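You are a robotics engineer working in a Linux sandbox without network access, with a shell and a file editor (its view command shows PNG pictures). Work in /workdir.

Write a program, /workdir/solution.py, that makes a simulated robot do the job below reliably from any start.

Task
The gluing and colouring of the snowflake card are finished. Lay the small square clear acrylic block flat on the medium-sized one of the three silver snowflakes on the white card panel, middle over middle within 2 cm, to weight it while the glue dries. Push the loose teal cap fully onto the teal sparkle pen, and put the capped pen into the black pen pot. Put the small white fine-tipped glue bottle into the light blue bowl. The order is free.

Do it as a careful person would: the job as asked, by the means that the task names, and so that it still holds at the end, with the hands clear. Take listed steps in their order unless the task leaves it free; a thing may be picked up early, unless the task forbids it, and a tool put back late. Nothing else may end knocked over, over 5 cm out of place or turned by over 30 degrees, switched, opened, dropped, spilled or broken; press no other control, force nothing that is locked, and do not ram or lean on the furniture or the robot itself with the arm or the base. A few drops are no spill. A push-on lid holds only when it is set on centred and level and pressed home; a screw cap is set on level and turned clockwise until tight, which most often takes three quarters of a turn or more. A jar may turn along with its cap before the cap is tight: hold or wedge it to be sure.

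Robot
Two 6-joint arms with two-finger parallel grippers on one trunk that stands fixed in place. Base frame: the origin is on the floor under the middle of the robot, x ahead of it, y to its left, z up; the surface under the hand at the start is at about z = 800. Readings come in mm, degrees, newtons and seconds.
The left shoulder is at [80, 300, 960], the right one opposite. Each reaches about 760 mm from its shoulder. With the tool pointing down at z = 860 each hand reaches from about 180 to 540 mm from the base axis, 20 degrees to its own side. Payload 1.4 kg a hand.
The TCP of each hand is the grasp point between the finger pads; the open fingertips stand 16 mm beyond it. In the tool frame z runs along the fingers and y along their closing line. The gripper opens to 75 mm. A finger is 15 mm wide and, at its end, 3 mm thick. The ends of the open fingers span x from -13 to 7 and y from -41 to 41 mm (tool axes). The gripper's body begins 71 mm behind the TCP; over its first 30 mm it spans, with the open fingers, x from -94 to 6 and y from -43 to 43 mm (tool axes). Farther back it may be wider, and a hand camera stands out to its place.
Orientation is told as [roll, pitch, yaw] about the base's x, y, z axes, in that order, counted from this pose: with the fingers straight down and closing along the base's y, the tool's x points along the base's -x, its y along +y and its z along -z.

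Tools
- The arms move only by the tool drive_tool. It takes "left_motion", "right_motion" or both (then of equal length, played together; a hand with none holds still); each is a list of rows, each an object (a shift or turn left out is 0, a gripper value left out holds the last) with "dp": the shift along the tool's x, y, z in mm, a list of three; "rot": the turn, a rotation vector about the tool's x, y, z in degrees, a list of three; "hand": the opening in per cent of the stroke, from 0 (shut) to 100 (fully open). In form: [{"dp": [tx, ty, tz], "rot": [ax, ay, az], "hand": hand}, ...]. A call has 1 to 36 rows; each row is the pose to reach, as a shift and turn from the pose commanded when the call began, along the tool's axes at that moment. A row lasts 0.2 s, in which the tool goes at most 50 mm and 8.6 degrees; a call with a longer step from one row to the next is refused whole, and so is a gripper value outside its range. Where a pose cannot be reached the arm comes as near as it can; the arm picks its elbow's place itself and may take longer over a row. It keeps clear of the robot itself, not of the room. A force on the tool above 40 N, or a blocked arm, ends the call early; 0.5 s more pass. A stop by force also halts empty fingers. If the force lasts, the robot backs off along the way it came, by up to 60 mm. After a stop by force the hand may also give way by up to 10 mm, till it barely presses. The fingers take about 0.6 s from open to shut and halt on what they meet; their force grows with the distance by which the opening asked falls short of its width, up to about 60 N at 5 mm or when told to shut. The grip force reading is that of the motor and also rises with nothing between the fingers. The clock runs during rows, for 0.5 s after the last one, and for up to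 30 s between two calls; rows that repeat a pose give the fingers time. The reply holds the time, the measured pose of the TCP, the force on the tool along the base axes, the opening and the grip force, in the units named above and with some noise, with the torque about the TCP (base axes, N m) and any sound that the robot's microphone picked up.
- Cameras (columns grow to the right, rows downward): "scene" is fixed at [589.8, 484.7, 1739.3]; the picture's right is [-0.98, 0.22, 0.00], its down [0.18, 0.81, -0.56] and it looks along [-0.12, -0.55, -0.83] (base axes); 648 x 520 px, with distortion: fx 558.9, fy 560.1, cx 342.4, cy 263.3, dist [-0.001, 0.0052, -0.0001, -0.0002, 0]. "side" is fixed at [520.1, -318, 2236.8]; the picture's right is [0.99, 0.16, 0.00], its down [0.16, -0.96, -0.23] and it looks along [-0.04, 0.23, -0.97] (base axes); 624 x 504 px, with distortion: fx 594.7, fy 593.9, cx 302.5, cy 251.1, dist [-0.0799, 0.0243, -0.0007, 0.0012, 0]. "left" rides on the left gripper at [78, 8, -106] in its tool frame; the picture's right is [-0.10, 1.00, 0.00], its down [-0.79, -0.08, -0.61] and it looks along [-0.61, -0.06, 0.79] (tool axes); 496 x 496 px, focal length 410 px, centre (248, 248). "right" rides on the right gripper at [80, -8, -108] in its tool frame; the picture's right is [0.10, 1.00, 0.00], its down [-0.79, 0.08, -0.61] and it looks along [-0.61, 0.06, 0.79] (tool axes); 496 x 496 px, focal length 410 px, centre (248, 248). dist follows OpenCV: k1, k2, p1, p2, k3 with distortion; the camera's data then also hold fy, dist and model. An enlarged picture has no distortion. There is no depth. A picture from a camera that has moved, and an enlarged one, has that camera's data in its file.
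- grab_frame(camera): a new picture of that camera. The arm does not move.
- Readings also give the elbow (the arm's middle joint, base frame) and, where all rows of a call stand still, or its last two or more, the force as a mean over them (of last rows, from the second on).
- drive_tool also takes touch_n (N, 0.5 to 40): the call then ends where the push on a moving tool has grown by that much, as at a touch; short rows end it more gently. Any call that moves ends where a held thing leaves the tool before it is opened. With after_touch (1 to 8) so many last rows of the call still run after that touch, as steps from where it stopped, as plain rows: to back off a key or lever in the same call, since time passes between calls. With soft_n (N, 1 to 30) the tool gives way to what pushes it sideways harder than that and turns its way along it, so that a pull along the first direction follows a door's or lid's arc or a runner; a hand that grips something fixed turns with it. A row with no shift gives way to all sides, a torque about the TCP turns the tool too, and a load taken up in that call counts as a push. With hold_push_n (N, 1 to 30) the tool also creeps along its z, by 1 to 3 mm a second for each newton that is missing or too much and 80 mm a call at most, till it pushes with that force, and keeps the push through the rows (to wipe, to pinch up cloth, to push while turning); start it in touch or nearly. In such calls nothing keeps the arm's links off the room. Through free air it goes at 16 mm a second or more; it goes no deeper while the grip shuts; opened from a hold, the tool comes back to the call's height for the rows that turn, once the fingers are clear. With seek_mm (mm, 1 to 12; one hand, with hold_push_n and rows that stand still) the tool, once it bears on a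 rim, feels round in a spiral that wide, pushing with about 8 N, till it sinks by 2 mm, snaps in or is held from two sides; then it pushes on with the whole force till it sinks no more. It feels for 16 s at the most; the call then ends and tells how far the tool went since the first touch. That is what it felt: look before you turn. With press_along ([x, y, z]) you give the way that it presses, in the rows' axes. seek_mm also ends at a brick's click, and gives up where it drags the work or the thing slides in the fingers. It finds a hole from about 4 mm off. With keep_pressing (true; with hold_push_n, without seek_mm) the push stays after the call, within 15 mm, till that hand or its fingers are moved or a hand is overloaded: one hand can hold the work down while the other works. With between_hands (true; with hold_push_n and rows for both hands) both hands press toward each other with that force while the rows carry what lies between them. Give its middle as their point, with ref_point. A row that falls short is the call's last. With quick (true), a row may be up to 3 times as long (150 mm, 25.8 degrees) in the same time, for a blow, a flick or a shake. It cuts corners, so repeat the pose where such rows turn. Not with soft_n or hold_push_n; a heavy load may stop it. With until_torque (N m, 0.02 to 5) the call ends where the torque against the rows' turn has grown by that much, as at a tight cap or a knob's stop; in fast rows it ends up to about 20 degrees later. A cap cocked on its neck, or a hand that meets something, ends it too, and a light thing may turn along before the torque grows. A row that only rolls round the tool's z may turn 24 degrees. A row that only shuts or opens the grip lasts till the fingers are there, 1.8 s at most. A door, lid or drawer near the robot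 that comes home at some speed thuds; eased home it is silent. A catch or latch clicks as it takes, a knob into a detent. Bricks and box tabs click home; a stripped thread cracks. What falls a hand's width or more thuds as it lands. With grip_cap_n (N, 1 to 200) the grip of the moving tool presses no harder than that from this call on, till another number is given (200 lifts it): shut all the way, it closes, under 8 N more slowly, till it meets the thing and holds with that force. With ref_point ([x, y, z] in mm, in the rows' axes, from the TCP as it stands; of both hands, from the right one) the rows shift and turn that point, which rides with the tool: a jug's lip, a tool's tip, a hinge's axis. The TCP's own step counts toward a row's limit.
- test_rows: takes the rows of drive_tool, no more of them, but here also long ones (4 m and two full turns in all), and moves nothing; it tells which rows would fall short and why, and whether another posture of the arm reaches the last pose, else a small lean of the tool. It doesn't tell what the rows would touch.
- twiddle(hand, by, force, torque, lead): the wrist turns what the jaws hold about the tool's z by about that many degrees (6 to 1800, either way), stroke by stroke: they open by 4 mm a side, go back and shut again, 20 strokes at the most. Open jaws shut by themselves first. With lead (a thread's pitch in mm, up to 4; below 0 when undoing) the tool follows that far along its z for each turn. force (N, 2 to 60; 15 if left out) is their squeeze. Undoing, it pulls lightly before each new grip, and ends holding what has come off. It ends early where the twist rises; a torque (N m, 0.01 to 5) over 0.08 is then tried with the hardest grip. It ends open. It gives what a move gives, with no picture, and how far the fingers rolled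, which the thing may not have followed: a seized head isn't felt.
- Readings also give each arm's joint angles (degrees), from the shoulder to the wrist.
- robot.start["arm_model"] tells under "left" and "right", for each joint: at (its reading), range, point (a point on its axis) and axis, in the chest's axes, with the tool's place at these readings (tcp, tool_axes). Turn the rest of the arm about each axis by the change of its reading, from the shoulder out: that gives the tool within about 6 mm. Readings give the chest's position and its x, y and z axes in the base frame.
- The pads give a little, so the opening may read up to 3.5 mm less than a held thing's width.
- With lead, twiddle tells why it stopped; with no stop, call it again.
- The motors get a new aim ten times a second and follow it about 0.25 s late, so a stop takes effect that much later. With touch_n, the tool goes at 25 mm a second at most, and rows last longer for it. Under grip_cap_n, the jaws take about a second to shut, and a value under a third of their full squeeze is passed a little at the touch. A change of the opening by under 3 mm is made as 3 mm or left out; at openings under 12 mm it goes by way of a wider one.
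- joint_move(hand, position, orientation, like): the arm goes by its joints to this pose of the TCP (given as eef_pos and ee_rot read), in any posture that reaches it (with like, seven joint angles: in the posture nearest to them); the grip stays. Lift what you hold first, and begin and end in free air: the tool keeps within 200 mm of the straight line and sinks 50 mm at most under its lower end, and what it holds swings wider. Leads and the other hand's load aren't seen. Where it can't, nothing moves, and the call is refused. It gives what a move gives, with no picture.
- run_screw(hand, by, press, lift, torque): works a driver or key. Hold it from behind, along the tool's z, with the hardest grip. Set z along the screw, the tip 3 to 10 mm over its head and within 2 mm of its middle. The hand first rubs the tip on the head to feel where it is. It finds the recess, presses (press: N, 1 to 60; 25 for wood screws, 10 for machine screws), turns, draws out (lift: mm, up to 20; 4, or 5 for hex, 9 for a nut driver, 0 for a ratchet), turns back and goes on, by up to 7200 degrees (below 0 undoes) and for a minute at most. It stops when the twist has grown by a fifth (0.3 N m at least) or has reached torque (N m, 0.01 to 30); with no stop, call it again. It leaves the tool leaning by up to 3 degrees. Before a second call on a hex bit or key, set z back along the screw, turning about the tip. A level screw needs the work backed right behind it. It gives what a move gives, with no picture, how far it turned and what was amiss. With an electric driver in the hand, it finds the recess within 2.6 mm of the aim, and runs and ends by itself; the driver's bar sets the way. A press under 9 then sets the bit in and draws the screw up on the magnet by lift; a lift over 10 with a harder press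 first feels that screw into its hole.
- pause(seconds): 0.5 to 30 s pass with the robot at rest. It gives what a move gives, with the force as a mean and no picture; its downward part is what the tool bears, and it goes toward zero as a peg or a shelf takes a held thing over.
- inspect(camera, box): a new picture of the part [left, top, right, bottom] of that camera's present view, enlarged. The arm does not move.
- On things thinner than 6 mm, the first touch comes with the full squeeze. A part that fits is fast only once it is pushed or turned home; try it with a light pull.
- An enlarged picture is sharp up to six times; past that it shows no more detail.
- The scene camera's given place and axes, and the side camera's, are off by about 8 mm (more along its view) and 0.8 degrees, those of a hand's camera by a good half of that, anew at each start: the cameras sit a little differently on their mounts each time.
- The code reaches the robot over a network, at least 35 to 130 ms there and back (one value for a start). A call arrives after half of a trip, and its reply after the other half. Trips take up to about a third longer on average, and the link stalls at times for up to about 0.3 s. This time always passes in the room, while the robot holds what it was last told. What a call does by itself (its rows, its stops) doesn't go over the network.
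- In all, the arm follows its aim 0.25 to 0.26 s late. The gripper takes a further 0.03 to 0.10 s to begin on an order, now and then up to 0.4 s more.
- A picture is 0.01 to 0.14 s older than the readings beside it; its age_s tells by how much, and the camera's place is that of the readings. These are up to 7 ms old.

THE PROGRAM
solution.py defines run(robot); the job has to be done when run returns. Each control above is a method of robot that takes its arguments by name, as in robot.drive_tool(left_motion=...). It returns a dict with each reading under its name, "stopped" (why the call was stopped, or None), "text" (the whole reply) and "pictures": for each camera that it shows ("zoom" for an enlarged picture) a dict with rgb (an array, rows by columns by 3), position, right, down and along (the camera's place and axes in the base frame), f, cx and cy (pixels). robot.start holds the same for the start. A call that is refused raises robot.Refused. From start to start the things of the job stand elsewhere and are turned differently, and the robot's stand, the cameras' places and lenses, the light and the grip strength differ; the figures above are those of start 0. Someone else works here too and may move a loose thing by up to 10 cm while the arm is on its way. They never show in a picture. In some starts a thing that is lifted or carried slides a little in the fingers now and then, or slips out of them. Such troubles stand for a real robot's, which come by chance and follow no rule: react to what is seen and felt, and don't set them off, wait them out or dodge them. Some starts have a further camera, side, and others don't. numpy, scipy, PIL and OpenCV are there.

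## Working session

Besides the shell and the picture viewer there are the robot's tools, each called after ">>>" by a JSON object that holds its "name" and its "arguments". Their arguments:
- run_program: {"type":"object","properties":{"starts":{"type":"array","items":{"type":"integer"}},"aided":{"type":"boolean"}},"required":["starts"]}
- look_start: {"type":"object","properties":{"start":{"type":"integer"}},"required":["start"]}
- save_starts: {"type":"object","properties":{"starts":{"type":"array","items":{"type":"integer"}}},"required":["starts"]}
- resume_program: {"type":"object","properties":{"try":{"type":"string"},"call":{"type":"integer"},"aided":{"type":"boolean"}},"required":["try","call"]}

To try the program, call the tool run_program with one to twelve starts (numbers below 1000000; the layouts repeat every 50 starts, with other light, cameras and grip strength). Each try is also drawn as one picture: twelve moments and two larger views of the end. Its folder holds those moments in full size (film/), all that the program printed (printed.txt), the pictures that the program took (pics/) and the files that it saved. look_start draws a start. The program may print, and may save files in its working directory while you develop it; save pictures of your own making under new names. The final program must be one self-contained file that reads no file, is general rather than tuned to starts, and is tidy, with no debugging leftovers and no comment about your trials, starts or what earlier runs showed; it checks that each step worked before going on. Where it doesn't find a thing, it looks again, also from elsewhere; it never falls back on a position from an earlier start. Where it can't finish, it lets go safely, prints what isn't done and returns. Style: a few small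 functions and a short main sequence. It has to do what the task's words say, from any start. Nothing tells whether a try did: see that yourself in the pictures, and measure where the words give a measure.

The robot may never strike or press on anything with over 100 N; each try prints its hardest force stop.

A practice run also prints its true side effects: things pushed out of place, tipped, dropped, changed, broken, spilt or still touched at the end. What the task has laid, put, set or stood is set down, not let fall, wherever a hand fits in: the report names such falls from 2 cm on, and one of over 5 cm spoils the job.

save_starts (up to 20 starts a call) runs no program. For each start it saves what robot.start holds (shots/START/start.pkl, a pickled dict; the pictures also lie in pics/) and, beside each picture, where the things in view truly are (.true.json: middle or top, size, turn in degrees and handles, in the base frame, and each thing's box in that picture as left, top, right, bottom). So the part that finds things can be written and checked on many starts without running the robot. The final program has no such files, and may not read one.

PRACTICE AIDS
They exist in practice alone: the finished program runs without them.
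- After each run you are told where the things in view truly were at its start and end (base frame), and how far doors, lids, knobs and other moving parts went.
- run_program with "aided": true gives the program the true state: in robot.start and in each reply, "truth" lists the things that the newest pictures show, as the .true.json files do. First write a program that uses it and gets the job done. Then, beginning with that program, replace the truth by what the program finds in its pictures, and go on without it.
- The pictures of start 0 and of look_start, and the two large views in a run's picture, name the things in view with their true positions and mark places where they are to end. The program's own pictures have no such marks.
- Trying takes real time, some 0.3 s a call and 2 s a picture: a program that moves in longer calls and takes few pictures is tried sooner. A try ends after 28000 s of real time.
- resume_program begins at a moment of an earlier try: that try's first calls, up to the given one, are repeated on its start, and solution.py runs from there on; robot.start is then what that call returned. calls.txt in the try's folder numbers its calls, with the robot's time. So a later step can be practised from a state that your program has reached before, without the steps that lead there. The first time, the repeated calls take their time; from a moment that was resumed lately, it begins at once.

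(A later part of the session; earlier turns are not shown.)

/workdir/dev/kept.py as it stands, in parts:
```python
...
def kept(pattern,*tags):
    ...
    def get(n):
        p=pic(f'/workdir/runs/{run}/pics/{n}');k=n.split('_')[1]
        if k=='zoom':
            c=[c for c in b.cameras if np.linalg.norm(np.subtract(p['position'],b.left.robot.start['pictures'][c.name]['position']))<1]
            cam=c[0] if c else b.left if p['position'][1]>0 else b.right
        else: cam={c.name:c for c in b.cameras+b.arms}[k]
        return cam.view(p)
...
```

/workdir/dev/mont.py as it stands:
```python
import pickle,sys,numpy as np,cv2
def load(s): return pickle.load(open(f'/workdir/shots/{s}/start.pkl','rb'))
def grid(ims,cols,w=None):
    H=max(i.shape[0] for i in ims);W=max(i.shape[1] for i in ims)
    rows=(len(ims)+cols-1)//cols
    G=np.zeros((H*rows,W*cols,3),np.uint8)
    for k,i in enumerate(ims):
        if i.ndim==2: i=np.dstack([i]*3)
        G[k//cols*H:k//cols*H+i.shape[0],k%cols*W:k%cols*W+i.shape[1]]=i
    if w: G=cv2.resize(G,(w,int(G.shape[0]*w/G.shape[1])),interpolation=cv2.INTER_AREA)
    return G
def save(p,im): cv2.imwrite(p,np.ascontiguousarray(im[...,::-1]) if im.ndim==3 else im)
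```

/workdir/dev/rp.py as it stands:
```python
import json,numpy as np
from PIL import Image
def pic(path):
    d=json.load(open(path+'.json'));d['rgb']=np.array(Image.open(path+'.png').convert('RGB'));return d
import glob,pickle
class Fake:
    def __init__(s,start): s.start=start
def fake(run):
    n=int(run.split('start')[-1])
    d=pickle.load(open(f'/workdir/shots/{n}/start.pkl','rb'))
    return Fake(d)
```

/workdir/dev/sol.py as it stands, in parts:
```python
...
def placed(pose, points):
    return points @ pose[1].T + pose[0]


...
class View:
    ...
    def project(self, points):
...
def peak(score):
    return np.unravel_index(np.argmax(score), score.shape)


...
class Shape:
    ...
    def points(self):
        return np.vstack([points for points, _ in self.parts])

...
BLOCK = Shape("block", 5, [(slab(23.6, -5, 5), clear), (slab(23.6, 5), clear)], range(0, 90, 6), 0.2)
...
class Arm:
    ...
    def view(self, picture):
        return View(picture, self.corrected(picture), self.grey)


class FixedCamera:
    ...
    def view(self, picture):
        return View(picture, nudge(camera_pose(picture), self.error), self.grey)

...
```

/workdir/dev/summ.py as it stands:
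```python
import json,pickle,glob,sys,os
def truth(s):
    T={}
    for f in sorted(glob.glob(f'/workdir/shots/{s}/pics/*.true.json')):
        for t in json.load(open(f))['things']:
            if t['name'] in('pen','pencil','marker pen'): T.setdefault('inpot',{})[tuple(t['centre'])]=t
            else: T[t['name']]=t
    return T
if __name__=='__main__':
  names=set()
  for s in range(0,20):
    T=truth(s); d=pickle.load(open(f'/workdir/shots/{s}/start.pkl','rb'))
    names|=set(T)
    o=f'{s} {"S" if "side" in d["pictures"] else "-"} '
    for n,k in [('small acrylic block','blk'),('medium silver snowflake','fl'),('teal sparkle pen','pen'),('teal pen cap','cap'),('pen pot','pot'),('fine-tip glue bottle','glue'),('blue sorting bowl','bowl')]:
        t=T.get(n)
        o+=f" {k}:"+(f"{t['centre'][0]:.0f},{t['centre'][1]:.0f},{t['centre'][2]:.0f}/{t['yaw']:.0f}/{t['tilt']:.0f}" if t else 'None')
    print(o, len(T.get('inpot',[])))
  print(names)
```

```bash
cd /workdir; cat src/70_pen.py; cat dev/m_g.py dev/m_blk.py dev/devlog.py dev/k42c.py dev/kept.py dev/build.sh
```

```text
# ---------------------------------------------------------------- the pen and its cap

def pen_hold(along, angle):
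    """The pen's pose in a hand that grips it at this point of its length, turned by this angle between the pads."""
    axes = turn(Y * angle)
    return PADS - along * axes[:, 0], axes


BY_BUTT, BY_CAP = pen_hold(-32, -82), pen_hold(66, 119)
ACROSS_FINGERS = {"left": pen_hold(20, 180), "right": pen_hold(-20, 0)}
CAP_ON_PEN = (PEN_SHOULDER + CAP_HALF) * X, turn(Y * 180)
NIB_LENGTH = PEN_TIP - PEN_SHOULDER
PEN_GAPE, RUN_UP = 36, 68


def backed(pose, away):
    return nudge(pose, np.r_[away, 0, 0, 0])


def hold_options(arm, held, pen, away):
    """The hand's poses, rolled round the pen, that hold it at this pose and can go back by away."""
    for roll in range(0, 360, 15):
        pose = compose(nudge(pen, np.r_[0, 0, 0, X * roll]), inverse(held))
        q, room = solve_joints(arm.side, pose)
        if room > 8 and solve_joints(arm.side, backed(pose, away))[1] > 8:
            across = unit(np.cross(pen[1][:, 0], compose(pose, arm.mount)[0] - pen[0]))
            strain = max(abs(q[4] - 90) - (60 if arm.name == "left" else 35), 0)
            yield min(room, 20) / 2 - strain / 3 + 2 * np.cross(across, pen[1][:, 0])[2], pose, across


def meeting(bench, holds, aways, openings):
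    """Poses in which both hands have the pen, each by its hold, and their cameras see it from two sides."""
    posts, pairs = bench.posts(), []
    for x, y, z, heading in product((0, 40), (-80, -40, 0, 40), (980, 1030, 1080), (50, 60, 70, 85)):
        pen = np.array([max(bench.mat[0] - 312, 400) + x, y, z]), turn(Z * heading)
        options = [list(hold_options(arm, held, pen, away)) for arm, held, away in zip(bench.arms, holds, aways)]
        pairs += [(a[0] + b[0] - 20 * (a[2] @ b[2]) ** 2 - z / 50, a[1], b[1]) for a, b in product(*options)]
    for _, *poses in sorted(pairs, key=lambda pair: -pair[0]):
        hands = [placed(pose, hand_points(opening)) for pose, opening in zip(poses, openings)]
        stops = [(arm, backed(pose, away * t)) for arm, pose, away in zip(bench.arms, poses, aways) for t in (0, 1)]
        if cdist(*hands).min() > 12 and all(arm.clearance(pose, posts) > 25 and arm.room(pose) > 6 for arm, pose in stops):
            return poses
    raise Trouble("the hands find no room to meet")


def pick_up_pen(bench):
    ways = [*product([0], range(70, 111, 10), (10, 25)), *product([180], (42, 50, 60, 70, 80, 90), (-20, -30))]
    grasps = [Grasp(bench.left, heading, pitch, along, -abs(pitch - 80) / 5) for heading, pitch, along in ways]
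    pick_up(bench, bench.find(bench.pen), grasps)


def see_hold(arm, views, shape):
    """Correct how a hand holds the pen or its cap from views of it."""
    pose, scores = triangulate(views, shape, arm.holding())
    held = compose(inverse(arm.pose()), pose)
    if max(scores) < 0.1 or np.linalg.norm(placed(inverse(held), PADS)[1:]) > 15:
        raise Trouble(f"the {shape.name} is not seen in the {arm.name} hand")
    arm.held.pose = held


def pass_pen(bench, giver, hold):
    """The other hand takes the pen, by this hold. The right hand is always the one nearer to the butt."""
    taker, order = giver.partner, slice(None, None, giver.side)
    poses = meeting(bench, (giver.held.pose, hold)[order], (-60 * Z, -80 * Z)[order], (PEN_WIDTH, PEN_GAPE)[order])
    giving, taking = poses[order]
    giver.travel(giving, bench.posts())
    taker.grip(PEN_GAPE)
    taker.travel(backed(taking, -80 * Z), bench.posts())
    see_hold(giver, (look(giver), look(taker)), giver.held.shape)
    taking = in_line(compose(taking, hold), giver.holding(), hold)
    taker.slide(taking, (0.4, 0.8, 1), speed=50)
    taker.settle(taking)
    take_hold(taker, Sighting(giver.held.shape, giver.holding()), 200 if hold is BY_BUTT else CAP.squeeze)
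    let_go(giver, -60 * giving[1][:, 2], extra=25)
    bench.park()


def in_line(present, wanted, held):
    """The hand's pose that takes a round thing, so held, from its present pose onto the wanted one's axis."""
    return compose((wanted[0], turn_onto(present[1][:, 0], wanted[1][:, 0]) @ present[1]), inverse(held))


def pick_up_cap(bench):
    """A standing cap has its mouth down. Of a lying one, the hand's camera sees the nearer end."""
    left, cap = bench.left, bench.find(CAP)
    if cap.shape is STANDING_CAP:
        ways = product(range(-90, 91, 10), (50, 56, 61, 70))
        pick_up(bench, cap, [Grasp(left, heading, pitch, 0, -abs(pitch - 61) / 2, 24) for heading, pitch in ways])
        left.held = Sighting(CAP, nudge(left.held.pose, np.r_[0, 0, 0, Y * 90]))
    else:
        pick_up(bench, cap, [Grasp(left, heading, pitch, 0, -pitch / 5) for heading, pitch in product((0, 180), (80, 85, 90))])
        holds = left.held.pose, nudge(left.held.pose, np.r_[0, 0, 0, Y * 180])
        far, near = sorted(holds, key=lambda held: held[1][0, 0])
        score, = triangulate([look(left)], MOUTH, compose(left.pose(), near))[1]
        left.held.pose = near if score > MOUTH.enough else far


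def cap_offset(bench):
    """The way from the cap's seat on the pen to its mouth."""
    return placed(bench.left.holding(), CAP_HALF * X) - placed(bench.right.holding(), PEN_SHOULDER * X)


def see_pen_and_cap(bench):
    """A cap that lies across the fingers shows little but its mouth, and that only until the nib is there."""
    left, right = bench.arms
    views = look(right), look(left)
    if abs(left.held.pose[1][2, 0]) > 0.5:
        see_hold(left, views, CAP)
    elif np.linalg.norm(cap_offset(bench)) > NIB_LENGTH + 6:
        see_hold(left, views, MOUTH)
    see_hold(right, views, PEN_POINT)


def face_pen_and_cap(bench):
    left, right = bench.arms
    holds = compose(left.held.pose, inverse(CAP_ON_PEN)), right.held.pose
    aways = 10 * holds[0][1][:, 0], -RUN_UP * holds[1][1][:, 0]
    poses = meeting(bench, holds, aways, (PEN_WIDTH, PEN_WIDTH))
    left.travel(poses[0], bench.posts())
    right.travel(backed(poses[1], aways[1]), bench.posts())


def thread_pen_into_cap(bench):
    """Steer the nib into the cap by eye. The hand keeps creeping on, as its joints lag anew at each reversal."""
    left, right = bench.arms
    for _ in range(70):
        if np.linalg.norm(cap_offset(bench)) < NIB_LENGTH + 20:
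            see_pen_and_cap(bench)
        offset, axis = cap_offset(bench), right.holding()[1][:, 0]
        gap = offset @ axis
        aside = offset - gap * axis
        miss = np.linalg.norm(aside)
        if gap < NIB_LENGTH + 3 and miss > (3.2 if gap > NIB_LENGTH - 4 else 7):
            right.shift((gap - RUN_UP) * axis)
            seat = compose(left.holding(), inverse(CAP_ON_PEN))
            right.step(in_line(right.holding(), backed(seat, -RUN_UP * X), right.held.pose))
        elif gap < 4:
            return
        else:
            right.shift(0.7 * aside + min(gap - 1, np.interp(miss, (1.5, 4), (4.5, 2))) * axis)
    raise Trouble("the nib does not go into the cap")


def press_together(bench, forces):
    """Aim each joint past its place by just what it yields, so that the hands push without shifting."""
    axis, motions = bench.right.holding()[1][:, 0], {}
    for arm in bench.arms:
        q = solve_joints(arm.side, arm.read_pose())[0]
        give = yielding(arm.side, arm.read_pose(), -arm.side * axis)
        aims = [forward(arm.side, q + give * force) for force in forces]
        motions[arm.name + "_motion"] = [as_row(difference(aims[0], aim)) for aim in aims[1:]]
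    bench.left.readings.update(bench.left.robot.drive_tool(**motions))
    return "snap" in bench.left.readings["text"]


def push_cap_home(bench):
    """Press harder and harder until the cap is heard to snap on, then ease off."""
    for force in range(5, 36, 5):
        snapped = press_together(bench, np.linspace(force - 5, force, 4))
        if snapped or bench.left.readings["stopped"]:
            break
    press_together(bench, np.linspace(force, 0, 10))
    if not snapped:
        raise Trouble("the cap does not snap on")


def hangs_from_fingers(arm):
    return bool(arm.held) and arm.held.shape is CAPPED_PEN and arm.held.pose[1][:, 0] @ BY_CAP[1][:, 0] > 0.93


def cap_pen(bench):
    """Cap the pen between the hands. The left hand keeps it if its hold suits the pot, else the right."""
    left, right = bench.arms
    face_pen_and_cap(bench)
    axis = right.holding()[1][:, 0]
    try:
        thread_pen_into_cap(bench)
        push_cap_home(bench)
    except Trouble:
        right.shift(-RUN_UP * axis)
        raise
    with suppress(Trouble):
        see_pen_and_cap(bench)
    bench.pen = right.held.shape = CAPPED_PEN
    left.held = Sighting(CAPPED_PEN, compose(inverse(left.pose()), right.holding()))
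    done = right if hangs_from_fingers(left) else left
    let_go(done, -70 * done.pose()[1][:, 2], extra=25)
    done.park(bench.posts())


def way_into_pot(arm, floor, free, heading):
    """Poses that lower the pen, each leaning it back only as far as the arm's reach needs, and what the way costs."""
    hinge, way, cost = level(bearing(floor - [60, 300 * arm.side, 0]) - 90), [], 0
    for height in np.linspace(200, 8, 13):
        butt = floor + height * Z + np.interp(height, (30, 130), (4, 9)) * free
        for lean in range(0, 31, 2):
            axes = turn(hinge * lean) @ turn(Z * heading) @ turn(Y * -90)
            pose = arm.carrying((butt - PEN_BUTT * axes[:, 0], axes))
            if arm.room(pose) > 6:
                break
        else:
            return np.inf, None
        way.append(pose)
        cost += lean / 8
    return cost + 12 * abs(pose[1][:, 1] @ free) + abs(solve_joints(arm.side, pose)[0][4] - 90) / 6, way


def teal_over(pot, camera):
    """The area of teal that a camera sees over the pot's rim."""
    view = look(camera, placed(pot.pose, post((-20, 70), (70, 70))))
    middle = pot.pose[0] + 25 * Z
    return vivid(view.sample(patch(middle, 55, 1.0, view.pose[1][:, 0], view.pose[1][:, 1]))[0]).sum()


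def pen_is_in_pot(bench):
    if bench.bare_pot is None or holder(bench, CAPPED_PEN):
        return False
    pot = bench.find(POT)
    return any(teal_over(pot, camera) > bare + 60 for camera, bare in zip(bench.cameras, bench.bare_pot))


def see_hanging_pen(bench):
    """Correct how the left hand holds the capped pen, from its own view and that of a camera in the room."""
    left = bench.left
    for camera in bench.cameras:
        views = look(left), look(camera, placed(left.holding(), CAPPED_PEN.points() * [1.2, 4, 4]))
        pose, scores = triangulate(views, CAPPED_PEN, left.holding())
        if scores[-1] > 0.2:
            left.held.pose = compose(inverse(left.pose()), pose)
            return


def put_pen_in_pot(bench):
    """Lower the pen butt first into the free middle of the pot, past the thick marker that stands near it."""
    left, pot = bench.left, bench.find(POT)
    floor = at_height(pot.pose[0], MAT)
    view = look(bench.cameras[0], placed(pot.pose, post((-20, 50), (60, 50))))
    marker = match(view, MARKER, on_table(MARKER, floor), 22, 1.0, [0])[0]
    free = level(bearing(floor - marker.pose[0])) * (marker.score > MARKER.enough)
    heading = min(range(0, 360, 10), key=lambda heading: way_into_pot(left, floor, free, heading)[0])
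    way = way_into_pot(left, floor, free, heading)[1]
    if not way:
        raise Trouble("the pen pot is out of reach")
    bare = [teal_over(pot, camera) for camera in bench.cameras]
    left.travel(way[0], bench.posts())
    bench.bare_pot = bare
    see_hanging_pen(bench)
    bench.check_in_place(pot)
    way, passed = way_into_pot(left, floor, free, heading)[1] or way, []
    try:
        for pose in way:
            passed.append(pose)
            left.step(pose, speed=40)
        bench.check_in_place(pot)
    except Trouble:
        for pose in passed[::-1]:
            left.step(pose)
        raise
    let_go(left, 70 * Z, extra=6)
    if not pen_is_in_pot(bench):
        raise Trouble("the pen is not seen in the pot")


def cap_and_pot_pen(bench):
    left, right = bench.arms
    if pen_is_in_pot(bench):
        return
    if not hangs_from_fingers(left) and not right.held:
        if not holder(bench, bench.pen):
            empty_hands(bench)
            pick_up_pen(bench)
        pass_pen(bench, left, BY_BUTT)
    if bench.pen is PEN:
        if not left.held:
            pick_up_cap(bench)
        cap_pen(bench)
    if right.held:
        pass_pen(bench, right, BY_CAP)
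    put_pen_in_pot(bench)


NAMES={'pen':'teal sparkle pen','capped pen':'teal sparkle pen','cap':'teal pen cap','pen pot':'pen pot','glue bottle':'fine-tip glue bottle','block':'small acrylic block','bowl':'blue sorting bowl'}
WATCH={};CARRIED=set();OFF={}
KEEP=[];LAST=[];BENCH=[]
def keep(tag,views,*more):
    def slim(v):
        p=dict(v.picture);p['rgb']=cv2.imencode('.png',p['rgb'])[1];return (p,v.pose,v.grey)
    with open('keep.pkl','ab') as f: pickle.dump((tag,[slim(v) for v in (views if isinstance(views,(list,tuple)) else [views])],dict(TRUTH),*more),f)
def watch(bench,r,tag):
    held={NAMES[a.held.shape.name]:a for a in bench.arms if a.held}
    if any(a.held and a.held.shape is CAPPED_PEN for a in bench.arms): held['teal pen cap']=None
    for t in r.get('truth') or []:
        n=t['name'];c=np.array(t['centre'],float)
        if n in held:
            a=held[n];WATCH.pop(n,None)
            if a:
                d=a.pose()[1].T@(c-a.holding()[0])
                if np.linalg.norm(d-OFF.get((n,a.name),0))>8: LOG(f"   ~held {n} {a.name} off in tool by",d,tag,bench.left.readings['time']);OFF[n,a.name]=d
        elif n not in ('pen','pencil','glue nozzle') and bench.left.readings['time']>=0:
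            if n in WATCH and np.linalg.norm(WATCH[n][0]-c)>3.5 and n not in CARRIED: LOG(f"   ~MOVED {n}",WATCH[n][0],'->',c,f"yaw {t['yaw']} tilt {t['tilt']} between {WATCH[n][1]:.0f}s and {bench.left.readings['time']:.0f}s")
            CARRIED.discard(n);WATCH[n]=c,bench.left.readings['time']
class Spy:
    def __init__(s,r): s._r=r;s.bench=None
    def __getattr__(s,n):
        f=getattr(s._r,n)
        if n not in ('grab_frame','inspect'): return f
        def g(**k):
            r=f(**k);note_truth(r)
            if s.bench: watch(s.bench,r,k['camera'])
            return r
        return g
def after(n,hook):
    G=globals();f=G[n]
    def g(*a,**k):
        r=f(*a,**k);hook(r,*a,**k);return r
    G[n]=g
def spy_on(robot,bench=None):
    G=globals();spy=Spy(robot);note_truth(robot.start)
    if bench:
        for x in bench.arms+bench.cameras: x.robot=spy
    bench=spy.bench=bench or Bench(spy);trace(bench);watch(bench,robot.start,'start');BENCH.append(bench)
    now=lambda: f"{bench.left.readings['time']:.0f}s"
    G['print']=lambda *a: LOG(now(),'PRINT',*a)
    for n in ('get_ready','put_glue_in_bowl','pass_pen','cap_pen','put_pen_in_pot','lay_block_on_flake','set_down'):
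        after(n,lambda r,*a,n=n: LOG('==',n,now(),*[solve_joints(x.side,x.read_pose())[0].round() for x in bench.arms]))
    def ready(r,b):
        report(bench,robot);LOG('  fixed',*[(c.name,c.error) for c in bench.cameras])
        pickle.dump(dict(errors=[a.errors for a in bench.arms],grey=[a.grey for a in bench.arms],cams=[(c.error,c.grey) for c in bench.cameras],flake=bench.flake,seen={k:(s.shape is STANDING_CAP,s.pose) for k,s in bench.seen.items()}),open('state.pkl','wb'))
    after('get_ready',ready)
    cf=G['confirm']
    def confirm(b,arm,before):
        try: r=cf(b,arm,before)
        except Trouble:
            keep('confirm!',LAST[-1],before.shape.name,before.pose)
            raise
        keep('confirm',LAST[-1],before.shape.name,before.pose)
        LOG('  confirm',r.shape.name,round(r.score,2),r.pose[0]-before.pose[0]);return r
    G['confirm']=confirm
    lg=G['let_go']
    def let_go(arm,*a,**k):
        CARRIED.add(NAMES[arm.held.shape.name])
        if arm.held.shape is CAPPED_PEN: CARRIED.add('teal pen cap')
        lg(arm,*a,**k)
    G['let_go']=let_go
    def looked(v,*a): LAST[:]=LAST[-2:]+[v]
    after('look',looked)
    def tri(r,views,shape,pose):
        d=difference(pose,r[0]);d[3]=0
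        if shape is MOUTH: LOG('  mouth',np.round(r[1],2).tolist(),d[:3])
        if len(views)==1: keep('mouth',views,pose,bench.left.pose())
        if max(r[1])<0.25 or shape is CAPPED_PEN: keep('tri',views,shape.name,pose)
        if max(r[1])<0.25 or abs(d).max()>6 or shape is CAPPED_PEN: LOG(f'   hold {shape.name}',np.round(r[1],2).tolist(),d)
    after('triangulate',tri)
    sh=Arm.shift
    def shift(s,v,**k):
        if bench.left.held and bench.right.held:
            o,ax=cap_offset(bench),s.holding()[1][:,0];_CAP.append(f'{o@ax:.0f}/{np.linalg.norm(o-(o@ax)*ax):.1f}')
        sh(s,v,**k)
    Arm.shift=shift
    def pressed(r,b,forces):
        if _CAP: LOG('  creep',len(_CAP),*_CAP[-60:],'ang',np.degrees(b.right.holding()[1].T@b.left.holding()[1][:,0])[1:]);_CAP.clear()
        if r: LOG('  push',forces[-1],[k for k in b.left.readings if not k.startswith(('left','right'))])
    after('press_together',pressed)
    def gl(r,b,c):
        sc=match(LAST[-1],BOTTLE,(at_height(b.pose[0], TABLE + 25), np.eye(3)),20,1.5,BOTTLE.turns)[0].score;LOG('CHECK glue',c.name,r,round(sc,2),'bowl',round(b.score,2))
    after('glue_is_in',gl)
    after('put_glue_in_bowl',lambda r,b: [glue_is_in(b.find(BOWL),c) for c in b.cameras])
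    after('get_ready',lambda r,b: [glue_is_in(b.seen['bowl'],c) for c in b.cameras])
    after('teal_over',lambda r,p,c: LOG('  teal',c.name,round(r)))
    after('check_block',lambda r,b,laid: LOG('CHECK block',round(b.seen['block'].score,2),'seen',b.seen['block'].pose[0]-b.flake,'true',np.subtract(TRUTH['small acrylic block']['centre'],TRUTH['medium silver snowflake']['centre']) if TRUTH else ''))
    after('find_flake',lambda r,v,near,half: half==135 and LOG('  flake',r[0]-near,round(r[1],3)))
    st=Arm.step;steps=[0]
    def step(s,goal,speed=60):
        st(s,goal,speed)
        if s.held and s.held.shape is CAPPED_PEN and speed==40 and TRUTH and 'pen pot' in bench.seen and np.linalg.norm((s.holding()[0]-bench.seen['pen pot'].pose[0])[:2])<70:
            steps[0]+=1
            if steps[0] in (5,13): POTLOG(bench,steps[0])
    Arm.step=step
    return bench
_run,_Bench=run,Bench
def run(robot):
    try:
        bench=spy_on(robot);globals()['Bench']=lambda r: bench
        if 'tweak' in globals(): tweak(bench)
        _run(robot)
    except Exception: LOG('CRASH',traceback.format_exc()[-900:])
def block_log(bench):
    G=globals();rb=bench.left.robot
    def tr(tag,arm):
        TRUTH.clear();note_truth(rb.grab_frame(camera='scene'));b,f=TRUTH.get('small acrylic block'),TRUTH.get('medium silver snowflake')
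        h=level(bearing(arm.pose()[1][:,2]));A=np.array([h,np.cross(Z,h),Z]);low=placed(arm.holding(),BLOCK.points())[:,2].min() if arm.held else 0
        LOG('  BLK',tag,'est',A@((arm.holding()[0] if arm.held else arm.pose()[0])-bench.flake),'low',round(low-CARD,1),'true',b and (A@(np.array(b['centre'])-bench.flake),b['tilt'],b['foot_top_z'][0]-CARD),'flake',f and (A@(np.array(f['centre'])-bench.flake),f['tilt']),
            'F',A@arm.readings[arm.name+'_force'],'q',solve_joints(arm.side,arm.read_pose())[0].round(),'pitch',round(np.degrees(np.arcsin(-arm.pose()[1][2,2])),1))
    st=Arm.step
    def step(s,goal,speed=60):
        st(s,goal,speed)
        if s.held and s.held.shape is BLOCK and np.linalg.norm(s.holding()[0]-bench.flake)<60: tr(f'step{speed}',s)
    Arm.step=step
    lg=G['let_go']
    def let_go(arm,*a,**k):
        blk=arm.held.shape is BLOCK
        if blk:
            p=block_on_flake(bench,arm,arm.held.pose)[1];c=compose(p,arm.held.pose)
            LOG('  BLK plan',arm.name,'short',round(np.linalg.norm((c[0]-bench.flake)[:2]),1),'z',round(c[0][2]-809,1),'tilt',round(np.degrees(np.arccos(c[1][2,2])),1),'pitch',round(np.degrees(np.arcsin(-p[1][2,2])),1),'room',round(arm.room(p),1),'shift',arm.errors[21:])
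        lg(arm,*a,**k)
        if blk: tr('after',arm)
    G['let_go']=let_go

import pickle, time, traceback
np.set_printoptions(precision=1,suppress=True,linewidth=200)
_F=open('log.txt','w')
def LOG(*a): _F.write(' '.join(map(str,a))+'\n');_F.flush()
TRUTH={}
def note_truth(r):
    for t in r.get('truth') or []:
        if t['name'] not in ('pen','pencil'): TRUTH[t['name']]=t
def dumpview(v): return (v.picture,v.pose,v.grey)
def trace(bench):
    G=globals()
    def brief(v):
        if isinstance(v,Sighting): return f'{v.shape.name}@{v.pose[0]}/{bearing(v.pose[1][:,0]):.0f}:{v.score:.2f}'
        if isinstance(v,tuple) and len(v)==2 and isinstance(v[1],Grasp): v=v[1]
        if isinstance(v,Grasp): return f'{v.arm.name} h{v.heading} p{v.pitch} a{v.along}'
        if isinstance(v,(Arm,FixedCamera)): return v.name
        return ''
    def wrap(n):
        f=G[n]
        def g(*a,**k):
            t=time.process_time();r=f(*a,**k)
            if n!='best_grasp' or a[1].score>0: LOG(f"{bench.left.readings['time']:.0f}s",n,*[b for b in map(brief,a) if b],'->',brief(r),f'cpu{time.process_time()-t:.1f}')
            return r
        G[n]=g
    for n in ('inspect','best_grasp','lift'): wrap(n)
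    gr=Arm.grip
    def grip(s,o,f=200):
        gr(s,o,f)
        if o==0: LOG('  grip',s.name,s.opening(),s.readings[s.name+'_gripper_force'],s.pose()[0],s.readings[s.name+'_force'])
    Arm.grip=grip
    cl=Arm.call
    def call(s,rows,**o):
        cl(s,rows,**o);t=s.readings['text']
        extra=[l for l in t.split('\n') if not l.startswith(('time','left_','right_','chest','truth')) and 'joints allow' not in l and 'stops so far' not in l]
        if any(extra): LOG('  TEXT',s.name,' '.join(extra)[:300])
    Arm.call=call

SNAPS={}
def axis_of(t):
    y,k=np.radians(t['yaw']),np.radians(t['tilt']);return np.array([np.sin(k)*np.cos(y),np.sin(k)*np.sin(y),np.cos(k)])
def SNAP(bench,tag,pts=None):
    rb=bench.left.robot;d={'views':{},'arms':{}};TRUTH.clear()
    held=[a.holding() for a in bench.arms if a.held]
    if pts is None: pts=np.vstack([placed(a.holding(),a.held.shape.points()) for a in bench.arms if a.held])
    for a in bench.arms:
        r=rb.grab_frame(camera=a.name);note_truth(r);d['views'][a.name]=dumpview(a.view(r['pictures'][a.name]))
        d['arms'][a.name]=(a.pose(),a.held and (a.held.shape.name,a.held.pose),a.opening(),a.readings[a.name+'_force'])
    d['views']['scene']=dumpview(look(bench.cameras[0],np.vstack([pts+15,pts-15])));note_truth(rb.grab_frame(camera='scene'))
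    d['truth']={k:v for k,v in TRUTH.items() if 'teal' in k};SNAPS[tag]=d;pickle.dump(SNAPS,open('snaps.pkl','wb'))
    for a in bench.arms:
        if a.held:
            t=TRUTH.get('teal pen cap' if a.held.shape.name=='cap' else 'teal sparkle pen');H=a.holding()
            LOG(tag,a.name,a.held.shape.name,'open',a.opening(),'F',a.readings[a.name+'_force'],'est',H[0],round(bearing(H[1][:,0]),1),'true',t and (t['centre'],t['yaw'],t['tilt']),
                'in tool',t and placed(inverse(a.pose()),np.array(t['centre'],float)),'vs',a.held.pose[0])
def report(bench,robot):
    note_truth(robot.grab_frame(camera='scene'))
    M={'pen':'teal sparkle pen','cap':'teal pen cap','pen pot':'pen pot','glue bottle':'fine-tip glue bottle','block':'small acrylic block','bowl':'blue sorting bowl'}
    for n,s in bench.seen.items():
        if M.get(n) in TRUTH: LOG(' ',n,round(s.score,2),(s.pose[0]-TRUTH[M[n]]['centre'])[:2],round(bearing(s.pose[1][:,0])))
class Proxy:
    def __init__(s,robot,start): s._r=robot;s.start=start
    def __getattr__(s,n): return getattr(s._r,n)
def resume(robot,rundir):
    n=int(rundir.split("start")[-1]);st=pickle.load(open(f"/workdir/runs/{rundir}/state.pkl","rb"))
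    bench=Bench(Proxy(robot,pickle.load(open(f'/workdir/shots/{n}/start.pkl','rb'))));bench.left.readings.update(robot.pause(seconds=0.5))
    for a,e,g in zip(bench.arms,st['errors'],st['grey']): a.errors,a.grey=e,g
    for c,(e,g) in zip(bench.cameras,st['cams']): c.error,c.grey=e,g
    bench.flake=st['flake'];bench.mat=bench.flake+MAT_MIDDLE;return bench,st
def true_gap(bench):
    TRUTH.clear();note_truth(bench.left.robot.grab_frame(camera='scene'));p,c=TRUTH.get('teal sparkle pen'),TRUTH.get('teal pen cap')
    return p and c and (round(float(np.linalg.norm(np.subtract(p['centre'],c['centre'])))-56.5,1),p['centre'],p['yaw'],p['tilt'],c['yaw'],c['tilt'])

_CAP=[]
def CAPLOG(bench,gap,aside):
    l,r=bench.arms;_CAP.append(f'{gap:.0f}/{np.linalg.norm(aside):.1f}')
    if gap<4 or len(_CAP)>=45: LOG('  creep',*_CAP,'ang',np.degrees(r.holding()[1].T@l.holding()[1][:,0])[1:]);_CAP.clear()
def HOLDLOG(arm,shape,pose,scores):
    d=difference(arm.holding(),pose);d[3]=0
    if max(scores)<0.25 or abs(d).max()>4: LOG(f'   hold {arm.name} {shape.name}',np.round(scores,2).tolist(),d)
def POTLOG(bench,h):
    TRUTH.clear();note_truth(bench.left.robot.grab_frame(camera='scene'));p,c,pot=TRUTH.get('teal sparkle pen'),TRUTH.get('teal pen cap'),TRUTH.get('pen pot')
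    H=bench.left.holding();e=placed(H,X*-70)-at_height(bench.seen['pen pot'].pose[0],803)
    if p and c and pot: a,b=np.array(p['centre']),np.array(c['centre']);LOG('  pot',h,'est butt',e,'true butt',a+(a-b)*70/56.5-at_height(pot['centre'],803),'mid',a-at_height(pot['centre'],803))
from kept import *
D=list(kept('042_*','blockhold'))
def look_of(view,H):
    corners=view.project(placed(H,BLOCK.points()));lo,hi=corners.min(0).astype(int),corners.max(0).astype(int)
    return lo,hi
def field(view):
    return edge_field(np.log(view.picture['rgb']+8.0).astype(np.float32))
def ridge(view):
    g=np.log(view.picture['rgb'].mean(2)+8.0).astype(np.float32)
    return np.clip(ndimage.gaussian_filter(g,0.8)-ndimage.gaussian_filter(g,3),-.15,.15)
def cmp(a,b,f):
    va,vb=a[2][0],b[2][0];mask=np.zeros((496,496),np.uint8)
    cv2.fillConvexPoly(mask,cv2.convexHull(np.int32(va.project(placed(a[4],BLOCK.points()*[1,1,1])))),1)
    A,B=f(va),f(vb);m=mask>0
    x,y=A[m].ravel(),B[m].ravel();x=x-x.mean();y=y-y.mean()
    return x@y/np.sqrt((x@x)*(y@y))
for i in range(len(D)-1):
    for j in (i+1,):
        if D[i][0]==D[j][0]:
            print(i,j,D[i][0],'same' if np.allclose(D[i][6][0],D[j][6][0]) else 'diff',round(cmp(D[i],D[j],field),2),round(cmp(D[i],D[j],ridge),2))
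import sys,glob,pickle;sys.path.insert(0,'/workdir/dev')
from sol import *
from mont import grid,save
np.set_printoptions(precision=1,suppress=True,linewidth=200)
def kept(pattern,*tags):
    for d in sorted(glob.glob(f'/workdir/runs/{pattern}/keep.pkl')):
        f=open(d,'rb')
        while True:
            try: tag,views,T,*more=pickle.load(f)
            except EOFError: break
            if tag in tags:
                vs=[View({**p,'rgb':cv2.imdecode(p['rgb'],1)},pose,g) for p,pose,g in views]
                yield (d.split('/')[-2],tag,vs,T,*more)
def draw(v,shape,pose,col=(255,0,0)):
    im=v.picture['rgb'].copy()
    for pts,_ in shape.parts:
        px=v.project(placed(pose,pts));cv2.polylines(im,[cv2.convexHull(np.int32(px*8))],True,col,1,cv2.LINE_AA,3)
    return im
import json
from rp import pic,fake
from summ import truth
def runviews(run):
    """all pictures of a run as (name, View)"""
    st=pickle.load(open(f'/workdir/runs/{run}/state.pkl','rb'));b=Bench(fake(run))
    for a,e,g in zip(b.arms,st['errors'],st['grey']): a.errors,a.grey=e,g
    for c,(e,g) in zip(b.cameras,st['cams']): c.error,c.grey=e,g
    b.flake=st['flake'];b.mat=b.flake+MAT_MIDDLE;out=[]
    for f in sorted(glob.glob(f'/workdir/runs/{run}/pics/*.png'),key=lambda f:int(f.split('/')[-1].split('_')[0])):
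        n=f.split('/')[-1][:-4];out.append(n)
    def get(n):
        p=pic(f'/workdir/runs/{run}/pics/{n}');k=n.split('_')[1]
        if k=='zoom':
            c=[c for c in b.cameras if np.linalg.norm(np.subtract(p['position'],b.left.robot.start['pictures'][c.name]['position']))<1]
            cam=c[0] if c else b.left if p['position'][1]>0 else b.right
        else: cam={c.name:c for c in b.cameras+b.arms}[k]
        return cam.view(p)
    return b,out,get
#!/bin/bash
# build.sh [extra]: concatenates the parts (plus a dev main) into solution.py
cd /workdir; cat src/[0-9]*.py > dev/sol.py; cp dev/sol.py solution.py
[ -n "$1" ] && cat dev/devlog.py dev/$1 >> solution.py
python3 -m py_compile solution.py
python3 dev/lint.py solution.py
```

```bash
cd /workdir/dev; cat m_tmp.py | tail -40; cat > k43.py <<'E'
from kept import *
D=list(kept('043_*','blockhold'))
def fine(view):
    g=np.log(view.picture['rgb'].mean(2)+8.0).astype(np.float32)
    return np.clip(ndimage.gaussian_filter(g,0.8)-ndimage.gaussian_filter(g,3),-.15,.15)
ims=[]
for i,(run,tag,(now,was),T,H,tool,held) in enumerate(D):
    b=T.get('small acrylic block')
    d=tool[1].T@(np.array(b['centre'])-H[0]) if b else None
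    px=now.project(placed(H,BLOCK.points()))
    mask=np.zeros((496,496),np.uint8);cv2.fillConvexPoly(mask,cv2.convexHull(np.int32(px)),1)
    A,B=fine(now),fine(was)
    x,y=A[mask>0],B[mask>0]
    c0=np.corrcoef(x,y)[0,1]
    lo,hi=px.min(0).astype(int).clip(8,488),px.max(0).astype(int).clip(8,488)
    t=B[lo[1]:hi[1],lo[0]:hi[0]];m=mask[lo[1]:hi[1],lo[0]:hi[0]].astype(np.float32)
    r=cv2.matchTemplate(A[lo[1]-6:hi[1]+6,lo[0]-6:hi[0]+6],t,cv2.TM_CCOEFF_NORMED,mask=m)
    r2=cv2.matchTemplate(A[lo[1]-6:hi[1]+6,lo[0]-6:hi[0]+6],t,cv2.TM_CCOEFF_NORMED)
    print(i,run,d,b and b['tilt'],'held',held[0],round(c0,2),round(r.max(),2),peak(r),round(r2.max(),2),lo,hi)
E
timeout 300 python3 k43.py
```

```text
        if 'tweak' in globals(): tweak(bench)
        _run(robot)
    except Exception: LOG('CRASH',traceback.format_exc()[-900:])
def block_log(bench):
    G=globals();rb=bench.left.robot
    def tr(tag,arm):
        TRUTH.clear();note_truth(rb.grab_frame(camera='scene'));b,f=TRUTH.get('small acrylic block'),TRUTH.get('medium silver snowflake')
        h=level(bearing(arm.pose()[1][:,2]));A=np.array([h,np.cross(Z,h),Z]);low=placed(arm.holding(),BLOCK.points())[:,2].min() if arm.held else 0
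        LOG('  BLK',tag,'est',A@((arm.holding()[0] if arm.held else arm.pose()[0])-bench.flake),'low',round(low-CARD,1),'true',b and (A@(np.array(b['centre'])-bench.flake),b['tilt'],b['foot_top_z'][0]-CARD),'flake',f and (A@(np.array(f['centre'])-bench.flake),f['tilt']),
            'F',A@arm.readings[arm.name+'_force'],'q',solve_joints(arm.side,arm.read_pose())[0].round(),'pitch',round(np.degrees(np.arcsin(-arm.pose()[1][2,2])),1))
    st=Arm.step
    def step(s,goal,speed=60):
        st(s,goal,speed)
        if s.held and s.held.shape is BLOCK and np.linalg.norm(s.holding()[0]-bench.flake)<60: tr(f'step{speed}',s)
    Arm.step=step
    lg=G['let_go']
    def let_go(arm,*a,**k):
        blk=arm.held.shape is BLOCK
        if blk:
            p=block_on_flake(bench,arm,arm.held.pose)[1];c=compose(p,arm.held.pose)
            LOG('  BLK plan',arm.name,'short',round(np.linalg.norm((c[0]-bench.flake)[:2]),1),'z',round(c[0][2]-809,1),'tilt',round(np.degrees(np.arccos(c[1][2,2])),1),'pitch',round(np.degrees(np.arcsin(-p[1][2,2])),1),'room',round(arm.room(p),1),'shift',arm.errors[21:])
        lg(arm,*a,**k)
        if blk: tr('after',arm)
    G['let_go']=let_go
def snap(bench,arm,tag):
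    TRUTH.clear();pts=placed(arm.holding(),BLOCK.points()*2)
    vs=[look(arm),arm.as_gripped];b=TRUTH.get('small acrylic block')
    h=level(bearing(arm.pose()[1][:,2]));A=np.array([h,np.cross(Z,h),Z]);H=arm.holding()
    keep('blockhold',vs,H,arm.pose(),arm.held.pose)
    LOG('  HOLD',tag,f"{bench.left.readings['time']:.0f}s",b and (A@(np.array(b['centre'])-H[0]),b['tilt']),'est tilt',round(np.degrees(np.arccos(H[1][2,2]))),'open',arm.opening())
def cycle(bench):
    arm=holder(bench,BLOCK) or pick_up_block(bench)
    pose=block_on_flake(bench,arm,arm.held.pose)[1];back = 35 * Z - 20 * level(bearing(pose[1][:, 2]))
    arm.travel(shifted(pose, back), bench.posts());snap(bench,arm,'there')
    set_down(bench,arm)
def run(robot):
    try:
        bench=spy_on(robot);persist(bench,get_ready)
        for i in range(7): persist(bench,cycle)
    except Exception: LOG('CRASH',traceback.format_exc()[-900:])
0 043_start14 [-0.1  1.2 -1.3] 0 held [ 2.5 -0.  13.8] 0.2 0.2 (np.int64(6), np.int64(6)) 0.19 [164 188] [317 251]
1 043_start14 [-0.2 -2.2  0.2] 0 held [ 3.  -0.  13.5] 0.36 0.36 (np.int64(6), np.int64(6)) 0.33 [163 190] [317 246]
2 043_start14 [ 2.5  0.8 -3.8] 0 held [ 3.8  0.  14. ] 0.21 0.25 (np.int64(5), np.int64(6)) 0.22 [164 188] [318 244]
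3 043_start14 [ 0.9  0.5 -4.2] 0 held [ 3.6 -0.  13.9] 0.32 0.32 (np.int64(6), np.int64(6)) 0.29 [164 188] [318 244]
4 043_start14 [ 1.5  1.1 -5. ] 0 held [ 3.9  0.  13.5] 0.4 0.4 (np.int64(6), np.int64(6)) 0.35 [162 187] [317 243]
5 043_start14 [-1.  -1.7  0.3] 1 held [ 3.8  0.  13.7] 0.35 0.35 (np.int64(6), np.int64(6)) 0.32 [163 185] [318 244]
6 043_start14 [ 1.8  1.2 -4.2] 1 held [ 4.2  0.  13.8] 0.45 0.45 (np.int64(6), np.int64(6)) 0.45 [164 186] [318 242]
7 043_start3 [ 3.1 -4.5 -3.6] 8 held [-8.5  0.  27.6] 0.33 0.33 (np.int64(6), np.int64(6)) 0.33 [163 187] [306 239]
8 043_start3 [-0.2 -4.7 -3.2] 8 held [-8.7  0.  28.3] 0.42 0.42 (np.int64(6), np.int64(6)) 0.44 [164 185] [307 238]
9 043_start3 [ 0.3 -4.4 -2.7] 6 held [-8.4 -0.  28.1] 0.67 0.67 (np.int64(6), np.int64(6)) 0.63 [163 185] [305 237]
10 043_start3 [ 0.5 -3.9 -2.3] 6 held [-8.8  0.  28.3] 0.38 0.38 (np.int64(6), np.int64(6)) 0.37 [164 187] [306 239]
11 043_start3 [12.4 -4.6  3.4] 20 held [-8.8  0.  27.8] 0.06 0.1 (np.int64(5), np.int64(7)) 0.17 [162 186] [305 239]
12 043_start3 [ 2.7 -4.9 -4.2] 8 held [-8.9  0.  28.2] 0.5 0.5 (np.int64(6), np.int64(6)) 0.49 [163 186] [305 238]
13 043_start3 [ 2.9 -4.4 -5.5] 8 held [-8.5  0.  27.7] 0.41 0.41 (np.int64(6), np.int64(6)) 0.44 [164 186] [307 239]
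14 043_start33 [ 1.9 -1.3 -3.2] 6 held [-9.3  0.  26.9] 0.22 0.22 (np.int64(6), np.int64(6)) 0.27 [154 203] [301 252]
15 043_start33 [ 7.  -0.3 -3.9] 5 held [-9.8  0.  28.5] 0.2 0.2 (np.int64(5), np.int64(6)) 0.2 [155 200] [300 251]
16 043_start33 [ 1.8 -1.1 -4.9] 5 held [-9.3  0.  27.4] 0.38 0.38 (np.int64(6), np.int64(6)) 0.35 [155 202] [301 252]
17 043_start33 [ 1.9  0.1 -3.8] 6 held [-9.1  0.  27.1] 0.66 0.66 (np.int64(6), np.int64(6)) 0.63 [156 204] [303 252]
18 043_start33 [-0.3 -0.  -2.8] 6 held [-9.7  0.  28.2] 0.39 0.39 (np.int64(6), np.int64(6)) 0.35 [153 202] [299 253]
19 043_start33 [ 2.1 -1.5 -2.2] 12 held [-1.6  0.  17.1] 0.08 0.32 (np.int64(4), np.int64(6)) 0.23 [143 194] [304 257]
20 043_start33 [ 1.1  1.2 -4.7] 5 held [-8.7  0.  27.6] 0.35 0.38 (np.int64(5), np.int64(6)) 0.37 [153 200] [300 251]
21 043_start50 [-2.2 -2.5 -0.1] 6 held [-8.9  0.  27.5] 0.69 0.69 (np.int64(6), np.int64(6)) 0.67 [192 178] [338 235]
22 043_start50 [-0.8 -1.2 -0.9] 6 held [-9.1  0.  28. ] 0.27 0.34 (np.int64(5), np.int64(6)) 0.36 [194 181] [339 237]
23 043_start50 [-1.2 -2.9 -1. ] 6 held [-8.7  0.  27.7] 0.37 0.37 (np.int64(6), np.int64(6)) 0.38 [193 178] [339 235]
24 043_start50 [-2.6 -3.2  0.1] 6 held [-9.9  0.  28.2] 0.2 0.25 (np.int64(5), np.int64(6)) 0.28 [193 180] [338 237]
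25 043_start50 [-0.2 -1.8 -1.9] 6 held [-10.2  -0.   28.5] 0.23 0.28 (np.int64(5), np.int64(6)) 0.31 [193 180] [337 236]
26 043_start50 [ 3.7 -0.5 -4.2] 6 held [-10.1  -0.   28. ] 0.19 0.24 (np.int64(5), np.int64(6)) 0.25 [192 184] [336 240]
27 043_start50 [-0.6 -2.2 -2. ] 6 held [-9.4 -0.  27.7] 0.23 0.28 (np.int64(5), np.int64(6)) 0.31 [193 180] [338 236]
```

```bash
cd /workdir/dev; cat mont.py; cat > k43b.py <<'E'
from kept import *
D=list(kept('043_*','blockhold'))
ims=[]
for i in (0,10,11,15,19,24):
    run,tag,(now,was),T,H,tool,held=D[i]
    for v in (was,now):
        im=v.picture['rgb'][150:290,130:360].copy()
        ims.append(cv2.resize(im,None,fx=2,fy=2,interpolation=cv2.INTER_CUBIC))
rows=[np.hstack(ims[k:k+4]) for k in range(0,12,4)]
cv2.imwrite('/workdir/v/k43.png',np.vstack(rows)[...,::-1])
E
timeout 300 python3 k43b.py
```

```text
import pickle,sys,numpy as np,cv2
def load(s): return pickle.load(open(f'/workdir/shots/{s}/start.pkl','rb'))
def grid(ims,cols,w=None):
    H=max(i.shape[0] for i in ims);W=max(i.shape[1] for i in ims)
    rows=(len(ims)+cols-1)//cols
    G=np.zeros((H*rows,W*cols,3),np.uint8)
    for k,i in enumerate(ims):
        if i.ndim==2: i=np.dstack([i]*3)
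        G[k//cols*H:k//cols*H+i.shape[0],k%cols*W:k%cols*W+i.shape[1]]=i
    if w: G=cv2.resize(G,(w,int(G.shape[0]*w/G.shape[1])),interpolation=cv2.INTER_AREA)
    return G
def save(p,im): cv2.imwrite(p,np.ascontiguousarray(im[...,::-1]) if im.ndim==3 else im)
```

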